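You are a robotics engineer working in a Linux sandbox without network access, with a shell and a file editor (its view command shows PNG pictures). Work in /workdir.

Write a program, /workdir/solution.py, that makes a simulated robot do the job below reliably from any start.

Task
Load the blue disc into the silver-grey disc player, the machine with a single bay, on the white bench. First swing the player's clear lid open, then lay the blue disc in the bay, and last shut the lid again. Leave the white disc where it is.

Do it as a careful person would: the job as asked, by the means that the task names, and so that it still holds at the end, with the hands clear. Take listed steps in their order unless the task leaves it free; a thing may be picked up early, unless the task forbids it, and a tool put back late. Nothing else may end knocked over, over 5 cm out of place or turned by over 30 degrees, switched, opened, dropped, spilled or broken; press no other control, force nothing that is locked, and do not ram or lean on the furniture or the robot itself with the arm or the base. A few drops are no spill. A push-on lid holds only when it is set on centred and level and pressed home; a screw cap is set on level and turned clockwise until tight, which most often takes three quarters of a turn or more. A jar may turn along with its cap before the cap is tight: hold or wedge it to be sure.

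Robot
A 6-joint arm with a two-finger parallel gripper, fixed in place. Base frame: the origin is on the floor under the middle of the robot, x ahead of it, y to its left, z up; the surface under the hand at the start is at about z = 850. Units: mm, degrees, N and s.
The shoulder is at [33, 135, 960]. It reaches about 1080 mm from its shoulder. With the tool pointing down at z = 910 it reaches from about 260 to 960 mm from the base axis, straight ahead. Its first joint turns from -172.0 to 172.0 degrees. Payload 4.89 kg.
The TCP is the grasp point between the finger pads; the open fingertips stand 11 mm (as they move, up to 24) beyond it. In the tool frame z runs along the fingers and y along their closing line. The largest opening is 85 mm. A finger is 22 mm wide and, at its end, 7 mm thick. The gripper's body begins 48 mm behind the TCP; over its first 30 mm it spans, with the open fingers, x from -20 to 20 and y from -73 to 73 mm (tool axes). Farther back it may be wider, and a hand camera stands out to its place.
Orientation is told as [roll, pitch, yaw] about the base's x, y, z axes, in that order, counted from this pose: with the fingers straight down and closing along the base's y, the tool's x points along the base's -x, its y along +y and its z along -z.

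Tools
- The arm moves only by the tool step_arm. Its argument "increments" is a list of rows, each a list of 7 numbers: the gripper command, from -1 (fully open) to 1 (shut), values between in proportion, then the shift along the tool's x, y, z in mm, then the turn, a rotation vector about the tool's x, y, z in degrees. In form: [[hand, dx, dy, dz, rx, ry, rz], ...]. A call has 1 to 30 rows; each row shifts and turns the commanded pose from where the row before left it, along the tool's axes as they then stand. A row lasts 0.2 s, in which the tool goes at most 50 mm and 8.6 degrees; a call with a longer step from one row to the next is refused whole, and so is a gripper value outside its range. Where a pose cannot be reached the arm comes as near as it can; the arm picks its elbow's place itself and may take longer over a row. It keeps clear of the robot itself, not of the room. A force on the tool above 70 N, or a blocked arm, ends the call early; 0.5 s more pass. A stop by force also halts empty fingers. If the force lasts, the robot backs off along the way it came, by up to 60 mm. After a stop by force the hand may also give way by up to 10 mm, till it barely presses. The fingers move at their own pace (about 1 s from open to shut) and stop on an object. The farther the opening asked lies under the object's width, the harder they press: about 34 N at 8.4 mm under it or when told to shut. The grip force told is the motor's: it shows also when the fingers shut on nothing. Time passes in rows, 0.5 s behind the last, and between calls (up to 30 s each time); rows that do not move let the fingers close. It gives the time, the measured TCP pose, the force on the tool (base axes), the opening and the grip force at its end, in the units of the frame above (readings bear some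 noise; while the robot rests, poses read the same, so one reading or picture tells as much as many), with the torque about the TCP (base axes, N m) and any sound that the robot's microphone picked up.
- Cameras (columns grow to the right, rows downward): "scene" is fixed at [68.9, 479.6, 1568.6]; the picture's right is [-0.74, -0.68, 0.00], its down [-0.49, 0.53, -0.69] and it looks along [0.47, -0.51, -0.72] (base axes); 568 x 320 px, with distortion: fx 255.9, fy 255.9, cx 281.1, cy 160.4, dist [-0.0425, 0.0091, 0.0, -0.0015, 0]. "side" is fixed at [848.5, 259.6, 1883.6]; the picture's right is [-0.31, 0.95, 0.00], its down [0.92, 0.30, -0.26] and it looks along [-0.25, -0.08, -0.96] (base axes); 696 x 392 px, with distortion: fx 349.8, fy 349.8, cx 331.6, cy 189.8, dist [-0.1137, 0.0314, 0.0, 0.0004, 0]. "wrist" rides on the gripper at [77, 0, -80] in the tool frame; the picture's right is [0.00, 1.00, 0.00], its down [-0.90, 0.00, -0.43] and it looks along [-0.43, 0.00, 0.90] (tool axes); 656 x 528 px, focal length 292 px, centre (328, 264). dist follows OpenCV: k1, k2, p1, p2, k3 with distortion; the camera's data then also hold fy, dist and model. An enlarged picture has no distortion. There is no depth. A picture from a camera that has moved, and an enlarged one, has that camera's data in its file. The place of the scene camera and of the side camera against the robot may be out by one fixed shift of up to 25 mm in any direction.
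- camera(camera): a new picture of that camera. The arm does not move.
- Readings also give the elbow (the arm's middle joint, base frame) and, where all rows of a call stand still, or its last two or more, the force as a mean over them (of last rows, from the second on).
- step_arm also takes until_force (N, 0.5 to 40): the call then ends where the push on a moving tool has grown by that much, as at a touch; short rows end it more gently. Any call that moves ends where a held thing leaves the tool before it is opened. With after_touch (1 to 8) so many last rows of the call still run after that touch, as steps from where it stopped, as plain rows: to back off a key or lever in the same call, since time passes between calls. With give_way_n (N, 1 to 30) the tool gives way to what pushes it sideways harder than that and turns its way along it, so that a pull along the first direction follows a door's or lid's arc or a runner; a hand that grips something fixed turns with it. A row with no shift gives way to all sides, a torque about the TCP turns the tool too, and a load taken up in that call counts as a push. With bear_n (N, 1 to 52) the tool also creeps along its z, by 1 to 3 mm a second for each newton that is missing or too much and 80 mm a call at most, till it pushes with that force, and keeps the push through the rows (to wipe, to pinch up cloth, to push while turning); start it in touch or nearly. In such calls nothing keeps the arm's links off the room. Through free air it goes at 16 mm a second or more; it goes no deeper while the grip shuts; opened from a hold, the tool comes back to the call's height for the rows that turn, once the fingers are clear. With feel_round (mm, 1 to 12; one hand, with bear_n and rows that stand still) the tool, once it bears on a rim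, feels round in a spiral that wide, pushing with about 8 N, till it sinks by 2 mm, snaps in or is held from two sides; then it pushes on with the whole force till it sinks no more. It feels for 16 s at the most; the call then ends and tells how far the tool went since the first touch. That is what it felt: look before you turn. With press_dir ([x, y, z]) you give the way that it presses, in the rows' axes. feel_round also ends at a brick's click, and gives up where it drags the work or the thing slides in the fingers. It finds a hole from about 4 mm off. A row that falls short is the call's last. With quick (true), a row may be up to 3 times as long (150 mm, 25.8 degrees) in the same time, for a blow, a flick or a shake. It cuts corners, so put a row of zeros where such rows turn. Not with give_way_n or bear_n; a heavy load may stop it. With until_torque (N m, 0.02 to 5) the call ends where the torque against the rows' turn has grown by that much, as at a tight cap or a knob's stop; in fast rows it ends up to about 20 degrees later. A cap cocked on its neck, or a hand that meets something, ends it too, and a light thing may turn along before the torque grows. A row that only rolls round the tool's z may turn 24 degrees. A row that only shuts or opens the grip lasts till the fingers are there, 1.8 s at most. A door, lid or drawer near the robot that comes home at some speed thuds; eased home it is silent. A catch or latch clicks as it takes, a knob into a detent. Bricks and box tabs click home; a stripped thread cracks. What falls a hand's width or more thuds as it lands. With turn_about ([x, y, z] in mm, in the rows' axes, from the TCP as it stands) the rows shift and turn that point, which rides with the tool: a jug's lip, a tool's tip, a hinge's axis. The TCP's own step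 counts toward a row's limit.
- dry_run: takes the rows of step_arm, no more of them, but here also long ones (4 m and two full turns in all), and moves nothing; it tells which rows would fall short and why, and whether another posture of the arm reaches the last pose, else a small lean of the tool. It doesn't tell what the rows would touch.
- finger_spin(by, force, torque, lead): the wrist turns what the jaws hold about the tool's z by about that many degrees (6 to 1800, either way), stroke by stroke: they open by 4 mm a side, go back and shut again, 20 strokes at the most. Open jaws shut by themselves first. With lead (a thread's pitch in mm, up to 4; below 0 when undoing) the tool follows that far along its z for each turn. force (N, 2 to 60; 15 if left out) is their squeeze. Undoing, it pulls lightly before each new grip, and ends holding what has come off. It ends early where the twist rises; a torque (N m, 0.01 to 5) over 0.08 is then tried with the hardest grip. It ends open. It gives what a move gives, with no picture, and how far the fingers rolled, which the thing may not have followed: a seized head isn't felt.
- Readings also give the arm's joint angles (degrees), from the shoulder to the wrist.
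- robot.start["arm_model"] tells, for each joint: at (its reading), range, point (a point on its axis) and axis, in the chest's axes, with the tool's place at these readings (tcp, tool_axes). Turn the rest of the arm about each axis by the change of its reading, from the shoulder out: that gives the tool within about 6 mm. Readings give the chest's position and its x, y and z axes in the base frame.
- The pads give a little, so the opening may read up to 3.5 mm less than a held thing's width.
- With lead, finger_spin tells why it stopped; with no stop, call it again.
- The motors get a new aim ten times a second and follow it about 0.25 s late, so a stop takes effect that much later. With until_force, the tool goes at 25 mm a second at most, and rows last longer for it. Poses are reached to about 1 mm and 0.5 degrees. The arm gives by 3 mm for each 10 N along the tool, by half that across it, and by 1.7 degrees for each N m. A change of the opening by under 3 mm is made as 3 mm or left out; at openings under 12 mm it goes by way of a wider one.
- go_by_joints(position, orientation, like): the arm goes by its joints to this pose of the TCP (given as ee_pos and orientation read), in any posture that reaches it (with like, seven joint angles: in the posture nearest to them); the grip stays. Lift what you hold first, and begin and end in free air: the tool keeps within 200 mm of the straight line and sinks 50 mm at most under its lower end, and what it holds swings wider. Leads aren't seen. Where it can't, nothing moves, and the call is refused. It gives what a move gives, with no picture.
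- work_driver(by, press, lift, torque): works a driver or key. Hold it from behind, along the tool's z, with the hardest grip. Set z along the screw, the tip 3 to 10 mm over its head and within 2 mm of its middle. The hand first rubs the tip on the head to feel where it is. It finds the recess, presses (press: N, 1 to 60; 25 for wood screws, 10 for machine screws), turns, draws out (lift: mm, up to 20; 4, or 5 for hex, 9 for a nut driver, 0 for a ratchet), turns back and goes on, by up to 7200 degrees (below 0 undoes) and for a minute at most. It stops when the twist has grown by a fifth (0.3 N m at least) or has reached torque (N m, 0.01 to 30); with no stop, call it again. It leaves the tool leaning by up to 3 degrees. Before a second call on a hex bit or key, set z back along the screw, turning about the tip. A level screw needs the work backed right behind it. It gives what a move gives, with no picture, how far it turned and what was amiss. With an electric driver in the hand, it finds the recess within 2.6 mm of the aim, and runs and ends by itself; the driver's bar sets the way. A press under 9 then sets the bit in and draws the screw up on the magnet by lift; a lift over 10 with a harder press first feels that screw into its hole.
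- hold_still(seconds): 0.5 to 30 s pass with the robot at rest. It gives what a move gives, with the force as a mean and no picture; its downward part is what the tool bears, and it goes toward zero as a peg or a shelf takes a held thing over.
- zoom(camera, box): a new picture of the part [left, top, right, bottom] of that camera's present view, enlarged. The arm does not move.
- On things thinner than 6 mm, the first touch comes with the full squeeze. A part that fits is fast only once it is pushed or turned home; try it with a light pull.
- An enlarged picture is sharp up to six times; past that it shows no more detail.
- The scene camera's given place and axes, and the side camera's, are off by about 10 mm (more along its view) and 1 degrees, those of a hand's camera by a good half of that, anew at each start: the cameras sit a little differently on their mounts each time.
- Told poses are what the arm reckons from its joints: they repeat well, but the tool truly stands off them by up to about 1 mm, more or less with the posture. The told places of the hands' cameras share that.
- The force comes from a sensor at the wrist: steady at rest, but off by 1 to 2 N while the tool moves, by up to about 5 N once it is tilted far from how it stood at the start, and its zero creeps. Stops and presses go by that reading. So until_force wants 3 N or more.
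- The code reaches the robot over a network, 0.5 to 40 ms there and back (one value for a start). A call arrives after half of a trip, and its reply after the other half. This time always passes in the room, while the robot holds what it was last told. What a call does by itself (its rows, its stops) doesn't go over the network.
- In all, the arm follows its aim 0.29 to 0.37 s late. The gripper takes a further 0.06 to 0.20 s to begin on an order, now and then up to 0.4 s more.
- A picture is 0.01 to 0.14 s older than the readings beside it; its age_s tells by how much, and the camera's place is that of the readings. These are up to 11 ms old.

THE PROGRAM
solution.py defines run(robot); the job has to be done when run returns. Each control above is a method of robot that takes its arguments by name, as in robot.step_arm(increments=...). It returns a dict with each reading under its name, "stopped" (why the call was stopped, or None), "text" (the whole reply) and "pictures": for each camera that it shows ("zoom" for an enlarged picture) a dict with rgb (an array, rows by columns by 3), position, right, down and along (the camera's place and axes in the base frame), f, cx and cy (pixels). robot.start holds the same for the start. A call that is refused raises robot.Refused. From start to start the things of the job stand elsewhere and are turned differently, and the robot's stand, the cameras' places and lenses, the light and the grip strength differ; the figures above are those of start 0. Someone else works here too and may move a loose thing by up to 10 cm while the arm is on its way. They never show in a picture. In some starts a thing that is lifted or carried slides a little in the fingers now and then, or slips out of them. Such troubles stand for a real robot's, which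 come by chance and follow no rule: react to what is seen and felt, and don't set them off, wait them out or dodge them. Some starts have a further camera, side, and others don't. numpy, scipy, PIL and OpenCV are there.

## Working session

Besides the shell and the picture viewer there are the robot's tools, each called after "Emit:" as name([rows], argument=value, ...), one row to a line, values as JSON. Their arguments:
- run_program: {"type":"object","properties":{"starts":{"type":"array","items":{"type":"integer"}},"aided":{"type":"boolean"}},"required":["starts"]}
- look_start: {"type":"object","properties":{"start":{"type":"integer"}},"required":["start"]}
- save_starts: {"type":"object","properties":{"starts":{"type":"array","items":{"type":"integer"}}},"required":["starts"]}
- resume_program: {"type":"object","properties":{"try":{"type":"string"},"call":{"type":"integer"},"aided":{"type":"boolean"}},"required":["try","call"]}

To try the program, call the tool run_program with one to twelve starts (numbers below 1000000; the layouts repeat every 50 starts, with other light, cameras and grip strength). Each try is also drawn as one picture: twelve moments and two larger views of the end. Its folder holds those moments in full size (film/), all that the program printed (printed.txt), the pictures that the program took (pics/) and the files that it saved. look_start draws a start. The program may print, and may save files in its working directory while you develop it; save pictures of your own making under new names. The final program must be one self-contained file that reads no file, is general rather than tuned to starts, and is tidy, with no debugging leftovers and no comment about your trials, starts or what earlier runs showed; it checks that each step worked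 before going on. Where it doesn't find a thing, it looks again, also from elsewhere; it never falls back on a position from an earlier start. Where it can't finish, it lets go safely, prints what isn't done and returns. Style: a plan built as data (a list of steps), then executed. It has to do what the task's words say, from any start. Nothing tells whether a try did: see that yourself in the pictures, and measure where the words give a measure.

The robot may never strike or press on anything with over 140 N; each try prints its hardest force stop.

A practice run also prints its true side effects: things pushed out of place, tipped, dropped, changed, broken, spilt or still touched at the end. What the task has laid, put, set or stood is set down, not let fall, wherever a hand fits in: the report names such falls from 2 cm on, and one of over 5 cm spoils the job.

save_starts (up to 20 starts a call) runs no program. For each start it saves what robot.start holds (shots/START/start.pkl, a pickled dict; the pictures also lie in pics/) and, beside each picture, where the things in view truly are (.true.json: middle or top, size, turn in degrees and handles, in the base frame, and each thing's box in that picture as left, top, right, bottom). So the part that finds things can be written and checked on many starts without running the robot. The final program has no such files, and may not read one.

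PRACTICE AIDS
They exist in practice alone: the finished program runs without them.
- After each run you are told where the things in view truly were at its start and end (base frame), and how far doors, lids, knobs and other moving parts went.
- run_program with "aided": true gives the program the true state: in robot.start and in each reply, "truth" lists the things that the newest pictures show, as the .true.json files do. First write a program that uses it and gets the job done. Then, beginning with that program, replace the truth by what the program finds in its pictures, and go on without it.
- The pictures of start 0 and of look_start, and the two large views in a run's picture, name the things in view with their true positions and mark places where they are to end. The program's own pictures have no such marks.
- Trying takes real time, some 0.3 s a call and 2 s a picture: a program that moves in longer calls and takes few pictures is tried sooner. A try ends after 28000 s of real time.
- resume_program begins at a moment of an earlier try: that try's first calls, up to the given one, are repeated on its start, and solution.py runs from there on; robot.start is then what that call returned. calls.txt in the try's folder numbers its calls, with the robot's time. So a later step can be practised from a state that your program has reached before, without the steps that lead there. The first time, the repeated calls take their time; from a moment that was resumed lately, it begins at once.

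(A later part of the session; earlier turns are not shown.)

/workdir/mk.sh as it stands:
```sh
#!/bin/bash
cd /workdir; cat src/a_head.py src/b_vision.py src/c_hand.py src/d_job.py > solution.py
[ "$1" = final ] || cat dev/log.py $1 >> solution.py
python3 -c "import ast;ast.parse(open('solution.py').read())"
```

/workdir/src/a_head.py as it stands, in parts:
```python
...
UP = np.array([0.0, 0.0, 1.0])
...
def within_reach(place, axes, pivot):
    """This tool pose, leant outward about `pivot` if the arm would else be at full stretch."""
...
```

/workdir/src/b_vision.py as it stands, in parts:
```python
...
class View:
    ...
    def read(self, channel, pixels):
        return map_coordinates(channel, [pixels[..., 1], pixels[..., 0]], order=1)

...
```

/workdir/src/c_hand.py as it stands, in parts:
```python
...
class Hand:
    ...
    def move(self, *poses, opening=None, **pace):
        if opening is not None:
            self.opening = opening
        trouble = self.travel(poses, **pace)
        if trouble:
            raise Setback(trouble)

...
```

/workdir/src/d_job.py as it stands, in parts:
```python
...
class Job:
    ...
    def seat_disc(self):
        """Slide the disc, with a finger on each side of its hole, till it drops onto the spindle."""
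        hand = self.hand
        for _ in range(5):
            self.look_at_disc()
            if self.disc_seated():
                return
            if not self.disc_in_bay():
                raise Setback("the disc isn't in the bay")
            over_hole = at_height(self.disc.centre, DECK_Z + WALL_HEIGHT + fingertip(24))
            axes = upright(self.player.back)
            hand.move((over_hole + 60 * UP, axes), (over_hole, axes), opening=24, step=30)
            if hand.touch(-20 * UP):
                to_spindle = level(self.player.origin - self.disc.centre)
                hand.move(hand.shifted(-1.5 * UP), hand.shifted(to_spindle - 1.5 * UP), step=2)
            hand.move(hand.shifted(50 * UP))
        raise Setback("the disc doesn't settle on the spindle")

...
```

Emit:
run_program(starts=[32,0,1,2,3,4,5,6,7], aided=true)

```text
start 32: the program ran to its end; ended at 163 s after 106 calls; force stops 0; side effects: none; picture: runs/018_start32/film.png
truly, at the start (base frame, mm): player lid middle [870.0, 234.0, 936.0], turned to -0.0 degrees (shut 0.0, open 100.0); master disc middle [842.0, -171.0, 851.0], turned -142.0 degrees; player bay top [873.0, 237.0, 910.0], turned -45.0 degrees
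truly, at the end (base frame, mm): player lid middle [870.0, 234.0, 936.0], turned to -0.0 degrees (shut 0.0, open 100.0); master disc middle [874.0, 237.0, 919.0], turned -115.0 degrees; player bay top [873.0, 237.0, 910.0], turned -45.0 degrees; player skip button middle [787.0, 151.0, 913.0], slid to -0.0 (shut 0.0, open 3.0); player stop button middle [823.0, 116.0, 913.0], slid to -0.0 (shut 0.0, open 3.0); player play button middle [752.0, 186.0, 913.0], slid to -0.0 (shut 0.0, open 3.0); disc player middle [888.0, 181.0, 891.0], turned -45.0 degrees; player power switch middle [978.0, 140.0, 916.0], slid to 0.0 (shut 0.0, open 14.0); player mains cord middle [1016.0, 286.0, 876.0]; copier start button middle [590.0, 336.0, 928.0], slid to -0.0 (shut 0.0, open 3.0); disc copy lid middle [669.0, 438.0, 951.0], turned to -0.0 degrees (shut 0.0, open 100.0); player mains plug middle [1103.0, 291.0, 905.0], turned -45.0 degrees
truly, parts that move: player lid turns from 0 (shut) to 100 (open) degrees: -0 at the start, -0 to 96.1 on the way, -0 at the end; player stop button slides from 0 (shut) to 3 (open) mm: -0 at the start, -0 to -0 on the way, -0 at the end; player skip button slides from 0 (shut) to 3 (open) mm: -0 at the start, -0 to -0 on the way, -0 at the end; player play button slides from 0 (shut) to 3 (open) mm: -0 at the start, -0 to -0 on the way, -0 at the end; player power switch slides from 0 (shut) to 14 (open) mm: 0 at the start, 0 to 0 on the way, 0 at the end; store bench third drawer slides from 0 (shut) to 360 (open) mm: 0 at the start, 0 to 0 on the way, 0 at the end; store bench second drawer slides from 0 (shut) to 360 (open) mm: 0 at the start, 0 to 0 on the way, 0 at the end; copier start button slides from 0 (shut) to 3 (open) mm: -0 at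 the start, -0 to -0 on the way, -0 at the end
The blue disc is in the player and the lid is shut.

start 0: the program ran to its end; ended at 145 s after 97 calls; force stops 0; side effects: none; picture: runs/018_start0/film.png
truly, at the start (base frame, mm): player lid middle [870.0, 234.0, 936.0], turned to -0.0 degrees (shut 0.0, open 100.0); master disc middle [635.0, 89.0, 851.0], turned -23.0 degrees; player bay top [873.0, 237.0, 910.0], turned -45.0 degrees; blank disc middle [435.0, 223.0, 851.0], turned -45.0 degrees; copier start button middle [590.0, 336.0, 928.0], slid to -0.0 (shut 0.0, open 3.0)
truly, at the end (base frame, mm): player lid middle [870.0, 234.0, 936.0], turned to -0.0 degrees (shut 0.0, open 100.0); master disc middle [874.0, 237.0, 919.0], turned 2.0 degrees; player bay top [873.0, 237.0, 910.0], turned -45.0 degrees; player skip button middle [787.0, 151.0, 913.0], slid to -0.0 (shut 0.0, open 3.0); player stop button middle [822.0, 115.0, 913.0], slid to -0.0 (shut 0.0, open 3.0); player play button middle [752.0, 186.0, 913.0], slid to -0.0 (shut 0.0, open 3.0); disc player middle [888.0, 180.0, 891.0], turned -45.0 degrees; player power switch middle [978.0, 139.0, 916.0], slid to 0.0 (shut 0.0, open 14.0); player mains cord middle [1017.0, 285.0, 876.0]; copier start button middle [590.0, 336.0, 928.0], slid to -0.0 (shut 0.0, open 3.0); disc copy lid middle [669.0, 438.0, 951.0], turned to -0.0 degrees (shut 0.0, open 100.0); player mains plug middle [1104.0, 290.0, 905.0], turned -45.0 degrees
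truly, parts that move: player lid turns from 0 (shut) to 100 (open) degrees: -0 at the start, -0 to 95.7 on the way, -0 at the end; copier start button slides from 0 (shut) to 3 (open) mm: -0 at the start, -0 to -0 on the way, -0 at the end; player play button slides from 0 (shut) to 3 (open) mm: -0 at the start, -0 to -0 on the way, -0 at the end; player skip button slides from 0 (shut) to 3 (open) mm: -0 at the start, -0 to -0 on the way, -0 at the end; player stop button slides from 0 (shut) to 3 (open) mm: -0 at the start, -0 to -0 on the way, -0 at the end; disc copy lid turns from 0 (shut) to 100 (open) degrees: -0 at the start, -0 to -0 on the way, -0 at the end; store bench second drawer slides from 0 (shut) to 360 (open) mm: 0 at the start, 0 to 0 on the way, 0 at the end; player power switch slides from 0 (shut) to 14 (open) mm: 0 at the start, 0 to 0 on the way, 0 at the end
The blue disc is in the player and the lid is shut.

start 1: the program ran to its end; ended at 152 s after 106 calls; force stops 0; side effects: none; picture: runs/018_start1/film.png
truly, at the start (base frame, mm): player lid middle [800.0, 234.0, 936.0], turned to -0.0 degrees (shut 0.0, open 100.0); master disc middle [501.0, 50.0, 851.0], turned 143.0 degrees; player bay top [803.0, 237.0, 910.0], turned -45.0 degrees; copier start button middle [520.0, 336.0, 928.0], slid to -0.0 (shut 0.0, open 3.0)
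truly, at the end (base frame, mm): player lid middle [800.0, 234.0, 936.0], turned to -0.0 degrees (shut 0.0, open 100.0); master disc middle [803.0, 237.0, 919.0], turned 168.0 degrees; player bay top [803.0, 237.0, 910.0], turned -45.0 degrees; player skip button middle [716.0, 151.0, 913.0], slid to -0.0 (shut 0.0, open 3.0); player stop button middle [752.0, 115.0, 913.0], slid to -0.0 (shut 0.0, open 3.0); player play button middle [681.0, 186.0, 913.0], slid to -0.0 (shut 0.0, open 3.0); disc player middle [817.0, 180.0, 891.0], turned -45.0 degrees; player power switch middle [907.0, 139.0, 916.0], slid to 0.0 (shut 0.0, open 14.0); player mains cord middle [946.0, 285.0, 876.0]; copier start button middle [520.0, 336.0, 928.0], slid to -0.0 (shut 0.0, open 3.0); disc copy lid middle [598.0, 438.0, 951.0], turned to -0.0 degrees (shut 0.0, open 100.0); player mains plug middle [1033.0, 290.0, 905.0], turned -45.0 degrees
truly, parts that move: player lid turns from 0 (shut) to 100 (open) degrees: -0 at the start, -0 to 96.1 on the way, -0 at the end; copier start button slides from 0 (shut) to 3 (open) mm: -0 at the start, -0 to -0 on the way, -0 at the end; player play button slides from 0 (shut) to 3 (open) mm: -0 at the start, -0 to -0 on the way, -0 at the end; player skip button slides from 0 (shut) to 3 (open) mm: -0 at the start, -0 to -0 on the way, -0 at the end; player stop button slides from 0 (shut) to 3 (open) mm: -0 at the start, -0 to -0 on the way, -0 at the end; store bench second drawer slides from 0 (shut) to 360 (open) mm: 0 at the start, 0 to 0 on the way, 0 at the end; disc copy lid turns from 0 (shut) to 100 (open) degrees: -0 at the start, -0 to -0 on the way, -0 at the end; player power switch slides from 0 (shut) to 14 (open) mm: 0 at the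 start, 0 to 0 on the way, 0 at the end
The blue disc is in the player and the lid is shut.

start 2: the program ran to its end; ended at 150 s after 98 calls; force stops 0; side effects: none; picture: runs/018_start2/film.png
truly, at the start (base frame, mm): player lid middle [799.0, 234.0, 936.0], turned to -0.0 degrees (shut 0.0, open 100.0); master disc middle [682.0, 12.0, 851.0], turned -141.0 degrees; player bay top [802.0, 237.0, 910.0], turned -45.0 degrees; copier start button middle [520.0, 336.0, 928.0], slid to -0.0 (shut 0.0, open 3.0); copier power switch middle [357.0, 494.0, 931.0], slid to 0.0 (shut 0.0, open 14.0)
truly, at the end (base frame, mm): player lid middle [799.0, 234.0, 936.0], turned to -0.0 degrees (shut 0.0, open 100.0); master disc middle [802.0, 238.0, 919.0], turned -114.0 degrees; player bay top [802.0, 237.0, 910.0], turned -45.0 degrees; player skip button middle [716.0, 151.0, 913.0], slid to -0.0 (shut 0.0, open 3.0); player stop button middle [752.0, 116.0, 913.0], slid to -0.0 (shut 0.0, open 3.0); player play button middle [681.0, 186.0, 913.0], slid to -0.0 (shut 0.0, open 3.0); disc player middle [817.0, 181.0, 891.0], turned -45.0 degrees; player power switch middle [907.0, 140.0, 916.0], slid to 0.0 (shut 0.0, open 14.0); player mains cord middle [946.0, 286.0, 876.0]; copier start button middle [520.0, 336.0, 928.0], slid to -0.0 (shut 0.0, open 3.0); disc copy lid middle [598.0, 438.0, 951.0], turned to -0.0 degrees (shut 0.0, open 100.0); player mains plug middle [1033.0, 291.0, 905.0], turned -45.0 degrees
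truly, parts that move: player lid turns from 0 (shut) to 100 (open) degrees: -0 at the start, -0 to 95 on the way, -0 at the end; copier start button slides from 0 (shut) to 3 (open) mm: -0 at the start, -0 to -0 on the way, -0 at the end; copier power switch slides from 0 (shut) to 14 (open) mm: 0 at the start, 0 to 0 on the way, 0 at the end; player stop button slides from 0 (shut) to 3 (open) mm: -0 at the start, -0 to -0 on the way, -0 at the end; player skip button slides from 0 (shut) to 3 (open) mm: -0 at the start, -0 to -0 on the way, -0 at the end; player play button slides from 0 (shut) to 3 (open) mm: -0 at the start, -0 to -0 on the way, -0 at the end; player power switch slides from 0 (shut) to 14 (open) mm: 0 at the start, 0 to 0 on the way, 0 at the end; store bench second drawer slides from 0 (shut) to 360 (open) mm: 0 at the start, 0 to 0 on the way, 0 at the end
The blue disc is in the player and the lid is shut.

start 3: the program ran to its end; ended at 139 s after 97 calls; force stops 0; side effects: none; picture: runs/018_start3/film.png
truly, at the start (base frame, mm): player lid middle [799.0, 305.0, 936.0], turned to -0.0 degrees (shut 0.0, open 100.0); master disc middle [566.0, 76.0, 851.0], turned -93.0 degrees; player bay top [802.0, 308.0, 910.0], turned -45.0 degrees
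truly, at the end (base frame, mm): player lid middle [799.0, 305.0, 936.0], turned to -0.0 degrees (shut 0.0, open 100.0); master disc middle [803.0, 309.0, 919.0], turned -67.0 degrees; player bay top [802.0, 308.0, 910.0], turned -45.0 degrees; player skip button middle [716.0, 222.0, 913.0], slid to -0.0 (shut 0.0, open 3.0); player stop button middle [752.0, 186.0, 913.0], slid to -0.0 (shut 0.0, open 3.0); player play button middle [681.0, 257.0, 913.0], slid to -0.0 (shut 0.0, open 3.0); disc player middle [817.0, 251.0, 891.0], turned -45.0 degrees; player power switch middle [907.0, 210.0, 916.0], slid to 0.0 (shut 0.0, open 14.0); player mains cord middle [946.0, 356.0, 876.0]; copier start button middle [520.0, 407.0, 928.0], slid to -0.0 (shut 0.0, open 3.0); disc copy lid middle [598.0, 509.0, 951.0], turned to -0.0 degrees (shut 0.0, open 100.0); player mains plug middle [1033.0, 361.0, 905.0], turned -45.0 degrees
truly, parts that move: player lid turns from 0 (shut) to 100 (open) degrees: -0 at the start, -0 to 95.7 on the way, -0 at the end; player skip button slides from 0 (shut) to 3 (open) mm: -0 at the start, -0 to -0 on the way, -0 at the end; player play button slides from 0 (shut) to 3 (open) mm: -0 at the start, -0 to -0 on the way, -0 at the end; player stop button slides from 0 (shut) to 3 (open) mm: -0 at the start, -0 to -0 on the way, -0 at the end; copier start button slides from 0 (shut) to 3 (open) mm: -0 at the start, -0 to -0 on the way, -0 at the end; store bench second drawer slides from 0 (shut) to 360 (open) mm: 0 at the start, 0 to 0 on the way, 0 at the end; player power switch slides from 0 (shut) to 14 (open) mm: 0 at the start, 0 to 0 on the way, 0 at the end; disc copy lid turns from 0 (shut) to 100 (open) degrees: -0 at the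 start, -0 to -0 on the way, -0 at the end
The blue disc is in the player and the lid is shut.

start 4: the program ran to its end; ended at 151 s after 104 calls; force stops 0; side effects: none; picture: runs/018_start4/film.png
truly, at the start (base frame, mm): player lid middle [799.0, 305.0, 936.0], turned to -0.0 degrees (shut 0.0, open 100.0); master disc middle [558.0, 89.0, 851.0], turned 67.0 degrees; player bay top [802.0, 308.0, 910.0], turned -45.0 degrees; copier start button middle [520.0, 407.0, 928.0], slid to -0.0 (shut 0.0, open 3.0); blank disc middle [364.0, 294.0, 851.0], turned -45.0 degrees; player play button middle [681.0, 257.0, 913.0], slid to -0.0 (shut 0.0, open 3.0); player skip button middle [716.0, 222.0, 913.0], slid to -0.0 (shut 0.0, open 3.0)
truly, at the end (base frame, mm): player lid middle [800.0, 305.0, 936.0], turned to -0.0 degrees (shut 0.0, open 100.0); master disc middle [803.0, 307.0, 919.0], turned 92.0 degrees; player bay top [803.0, 308.0, 910.0], turned -45.0 degrees; player skip button middle [716.0, 222.0, 913.0], slid to -0.0 (shut 0.0, open 3.0); player stop button middle [752.0, 186.0, 913.0], slid to -0.0 (shut 0.0, open 3.0); player play button middle [681.0, 257.0, 913.0], slid to -0.0 (shut 0.0, open 3.0); disc player middle [817.0, 251.0, 891.0], turned -45.0 degrees; player power switch middle [907.0, 210.0, 916.0], slid to 0.0 (shut 0.0, open 14.0); player mains cord middle [946.0, 356.0, 876.0]; copier start button middle [520.0, 407.0, 928.0], slid to -0.0 (shut 0.0, open 3.0); disc copy lid middle [598.0, 509.0, 951.0], turned to -0.0 degrees (shut 0.0, open 100.0); player mains plug middle [1033.0, 361.0, 905.0], turned -45.0 degrees
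truly, parts that move: player lid turns from 0 (shut) to 100 (open) degrees: -0 at the start, -0 to 95.4 on the way, -0 at the end; copier start button slides from 0 (shut) to 3 (open) mm: -0 at the start, -0 to -0 on the way, -0 at the end; player play button slides from 0 (shut) to 3 (open) mm: -0 at the start, -0 to -0 on the way, -0 at the end; player skip button slides from 0 (shut) to 3 (open) mm: -0 at the start, -0 to -0 on the way, -0 at the end; player stop button slides from 0 (shut) to 3 (open) mm: -0 at the start, -0 to -0 on the way, -0 at the end; store bench second drawer slides from 0 (shut) to 360 (open) mm: 0 at the start, 0 to 0 on the way, 0 at the end; player power switch slides from 0 (shut) to 14 (open) mm: 0 at the start, 0 to 0 on the way, 0 at the end; disc copy lid turns from 0 (shut) to 100 (open) degrees: -0 at the start, -0 to -0 on the way, -0 at the end
w19 disc [-6.6  5.6 11.2] tilt 10.8 err [0.  0.7 0.2]
The blue disc is in the player and the lid is shut.

start 5: the program ran to its end; ended at 142 s after 97 calls; force stops 0; side effects: none; picture: runs/018_start5/film.png
truly, at the start (base frame, mm): player lid middle [764.0, 199.0, 936.0], turned to -0.0 degrees (shut 0.0, open 100.0); master disc middle [677.0, -148.0, 851.0], turned 157.0 degrees; player bay top [767.0, 202.0, 910.0], turned -45.0 degrees; player play button middle [646.0, 151.0, 913.0], slid to -0.0 (shut 0.0, open 3.0); player skip button middle [681.0, 116.0, 913.0], slid to -0.0 (shut 0.0, open 3.0); player stop button middle [716.0, 80.0, 913.0], slid to -0.0 (shut 0.0, open 3.0)
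truly, at the end (base frame, mm): player lid middle [764.0, 199.0, 936.0], turned to -0.0 degrees (shut 0.0, open 100.0); master disc middle [766.0, 201.0, 919.0], turned -178.0 degrees; player bay top [767.0, 202.0, 910.0], turned -45.0 degrees; player skip button middle [681.0, 116.0, 913.0], slid to -0.0 (shut 0.0, open 3.0); player stop button middle [716.0, 80.0, 913.0], slid to -0.0 (shut 0.0, open 3.0); player play button middle [646.0, 151.0, 913.0], slid to -0.0 (shut 0.0, open 3.0); disc player middle [781.0, 145.0, 891.0], turned -45.0 degrees; player power switch middle [872.0, 104.0, 916.0], slid to 0.0 (shut 0.0, open 14.0); player mains cord middle [910.0, 250.0, 876.0]; copier start button middle [484.0, 301.0, 928.0], slid to -0.0 (shut 0.0, open 3.0); disc copy lid middle [562.0, 403.0, 951.0], turned to -0.0 degrees (shut 0.0, open 100.0); player mains plug middle [997.0, 255.0, 905.0], turned -45.0 degrees
truly, parts that move: player lid turns from 0 (shut) to 100 (open) degrees: -0 at the start, -0 to 95.2 on the way, -0 at the end; player play button slides from 0 (shut) to 3 (open) mm: -0 at the start, -0 to -0 on the way, -0 at the end; player skip button slides from 0 (shut) to 3 (open) mm: -0 at the start, -0 to -0 on the way, -0 at the end; player stop button slides from 0 (shut) to 3 (open) mm: -0 at the start, -0 to -0 on the way, -0 at the end; player power switch slides from 0 (shut) to 14 (open) mm: 0 at the start, 0 to 0 on the way, 0 at the end; store bench second drawer slides from 0 (shut) to 360 (open) mm: 0 at the start, 0 to 0 on the way, 0 at the end; store bench third drawer slides from 0 (shut) to 360 (open) mm: 0 at the start, 0 to 0 on the way, 0 at the end; copier start button slides from 0 (shut) to 3 (open) mm: -0 at the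 start, -0 to -0 on the way, -0 at the end
The blue disc is in the player and the lid is shut.

start 6: the program ran to its end; ended at 144 s after 97 calls; force stops 0; side effects: none; picture: runs/018_start6/film.png
truly, at the start (base frame, mm): player lid middle [799.0, 234.0, 936.0], turned to -0.0 degrees (shut 0.0, open 100.0); master disc middle [705.0, -164.0, 851.0], turned 131.0 degrees; player bay top [802.0, 237.0, 910.0], turned -45.0 degrees
truly, at the end (base frame, mm): player lid middle [800.0, 234.0, 936.0], turned to -0.0 degrees (shut 0.0, open 100.0); master disc middle [803.0, 236.0, 919.0], turned 159.0 degrees; player bay top [803.0, 237.0, 910.0], turned -45.0 degrees; player skip button middle [716.0, 151.0, 913.0], slid to -0.0 (shut 0.0, open 3.0); player stop button middle [752.0, 116.0, 913.0], slid to -0.0 (shut 0.0, open 3.0); player play button middle [681.0, 186.0, 913.0], slid to -0.0 (shut 0.0, open 3.0); disc player middle [817.0, 181.0, 891.0], turned -45.0 degrees; player power switch middle [907.0, 140.0, 916.0], slid to -0.0 (shut 0.0, open 14.0); player mains cord middle [946.0, 286.0, 876.0]; copier start button middle [520.0, 336.0, 928.0], slid to -0.0 (shut 0.0, open 3.0); disc copy lid middle [598.0, 438.0, 951.0], turned to -0.0 degrees (shut 0.0, open 100.0); player mains plug middle [1033.0, 291.0, 905.0], turned -45.0 degrees
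truly, parts that move: player lid turns from 0 (shut) to 100 (open) degrees: -0 at the start, -0 to 95.4 on the way, -0 at the end; player stop button slides from 0 (shut) to 3 (open) mm: -0 at the start, -0 to -0 on the way, -0 at the end; player skip button slides from 0 (shut) to 3 (open) mm: -0 at the start, -0 to -0 on the way, -0 at the end; player play button slides from 0 (shut) to 3 (open) mm: -0 at the start, -0 to -0 on the way, -0 at the end; player power switch slides from 0 (shut) to 14 (open) mm: 0 at the start, 0 to 0 on the way, -0 at the end; store bench second drawer slides from 0 (shut) to 360 (open) mm: 0 at the start, 0 to 0 on the way, 0 at the end; store bench third drawer slides from 0 (shut) to 360 (open) mm: 0 at the start, 0 to 0 on the way, 0 at the end; copier start button slides from 0 (shut) to 3 (open) mm: -0 at the start, -0 to -0 on the way, -0 at the end
The blue disc is in the player and the lid is shut.

start 7: the program ran to its end; ended at 142 s after 97 calls; force stops 0; side effects: none; picture: runs/018_start7/film.png
truly, at the start (base frame, mm): player lid middle [799.0, 234.0, 936.0], turned to -0.0 degrees (shut 0.0, open 100.0); master disc middle [554.0, 45.0, 851.0], turned -9.0 degrees; player bay top [802.0, 237.0, 910.0], turned -45.0 degrees
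truly, at the end (base frame, mm): player lid middle [799.0, 234.0, 936.0], turned to -0.0 degrees (shut 0.0, open 100.0); master disc middle [803.0, 238.0, 919.0], turned 16.0 degrees; player bay top [802.0, 237.0, 910.0], turned -45.0 degrees; player skip button middle [716.0, 151.0, 913.0], slid to -0.0 (shut 0.0, open 3.0); player stop button middle [752.0, 116.0, 913.0], slid to -0.0 (shut 0.0, open 3.0); player play button middle [681.0, 186.0, 913.0], slid to -0.0 (shut 0.0, open 3.0); disc player middle [817.0, 181.0, 891.0], turned -45.0 degrees; player power switch middle [907.0, 140.0, 916.0], slid to 0.0 (shut 0.0, open 14.0); player mains cord middle [946.0, 286.0, 876.0]; copier start button middle [520.0, 336.0, 928.0], slid to -0.0 (shut 0.0, open 3.0); disc copy lid middle [598.0, 438.0, 951.0], turned to -0.0 degrees (shut 0.0, open 100.0); player mains plug middle [1033.0, 291.0, 905.0], turned -45.0 degrees
truly, parts that move: player lid turns from 0 (shut) to 100 (open) degrees: -0 at the start, -0 to 94.7 on the way, -0 at the end; player play button slides from 0 (shut) to 3 (open) mm: -0 at the start, -0 to -0 on the way, -0 at the end; player skip button slides from 0 (shut) to 3 (open) mm: -0 at the start, -0 to -0 on the way, -0 at the end; player stop button slides from 0 (shut) to 3 (open) mm: -0 at the start, -0 to -0 on the way, -0 at the end; copier start button slides from 0 (shut) to 3 (open) mm: -0 at the start, -0 to -0 on the way, -0 at the end; store bench second drawer slides from 0 (shut) to 360 (open) mm: 0 at the start, 0 to 0 on the way, 0 at the end; disc copy lid turns from 0 (shut) to 100 (open) degrees: -0 at the start, -0 to -0 on the way, -0 at the end; player power switch slides from 0 (shut) to 14 (open) mm: 0 at the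 start, 0 to 0 on the way, 0 at the end
The blue disc is in the player and the lid is shut.
```

```bash
cd /workdir && ls runs | tr '\n' ' ' | fold -w 200; echo; grep -il "slip\|left the\|leaves" runs/*/printed.txt runs/*/calls.txt | head; grep -i "slip\|left the\|leaves\|lost" runs/0{0,10,11,12,13}*/printed.txt | cut -c1-260 | head -20
```

```text
002_start1 004_start1 005_start1 006_start1 007_start1 008_start1 009_start1 010_start1 011_start1 012_start0 012_start2 012_start3 012_start4 012_start5 012_start6 013_start4 013_start5 013_start6 01
3_start7 014_start8 014_start9 015_start10 015_start11 015_start12 015_start13 015_start14 015_start15 015_start16 015_start17 015_start18 015_start19 015_start20 015_start21 016_start22 016_start23 0
16_start24 016_start25 016_start26 016_start27 017_start28 017_start29 017_start30 017_start31 017_start32 017_start33 017_start34 017_start35 017_start36 017_start37 017_start38 017_start39 018_start
0 018_start1 018_start2 018_start3 018_start32 018_start4 018_start5 018_start6 018_start7 
runs/012_start4/printed.txt
runs/012_start6/printed.txt
runs/012_start4/printed.txt:STOP stopped in row 17: the held thing left the tool; the commanded pose is now the measured one
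runs/012_start4/printed.txt:over INHAND [ 172.  -127.5   16.4] 0.0 stopped in row 17: the held thing left the tool; the commanded pose is now the measured one
runs/012_start4/printed.txt:stopped in row 17: the held thing left the tool; the commanded pose is now the measured one
runs/012_start4/printed.txt:LOST [304.1 592.6 886. ]
runs/012_start6/printed.txt:STOP stopped in row 9: the held thing left the tool; the commanded pose is now the measured one
runs/012_start6/printed.txt:over INHAND [  -6.4 -133.6   37.5] 0.0 stopped in row 9: the held thing left the tool; the commanded pose is now the measured one
runs/012_start6/printed.txt:stopped in row 9: the held thing left the tool; the commanded pose is now the measured one
runs/012_start6/printed.txt:LOST [517.6 425.7 852. ]
```

```bash
cd /workdir && python3 - <<'E'
p='src/d_job.py'; s=open(p).read()
s=s.replace("""            hand.move((over_hole + 60 * UP, axes), (over_hole, axes), opening=24, step=30)
""","""            hand.move(within_reach(over_hole + 60 * UP, axes, over_hole), (over_hole, axes),
                      opening=24, step=30)
""")
open(p,'w').write(s)
E
./mk.sh
```

```text
(no output)
```

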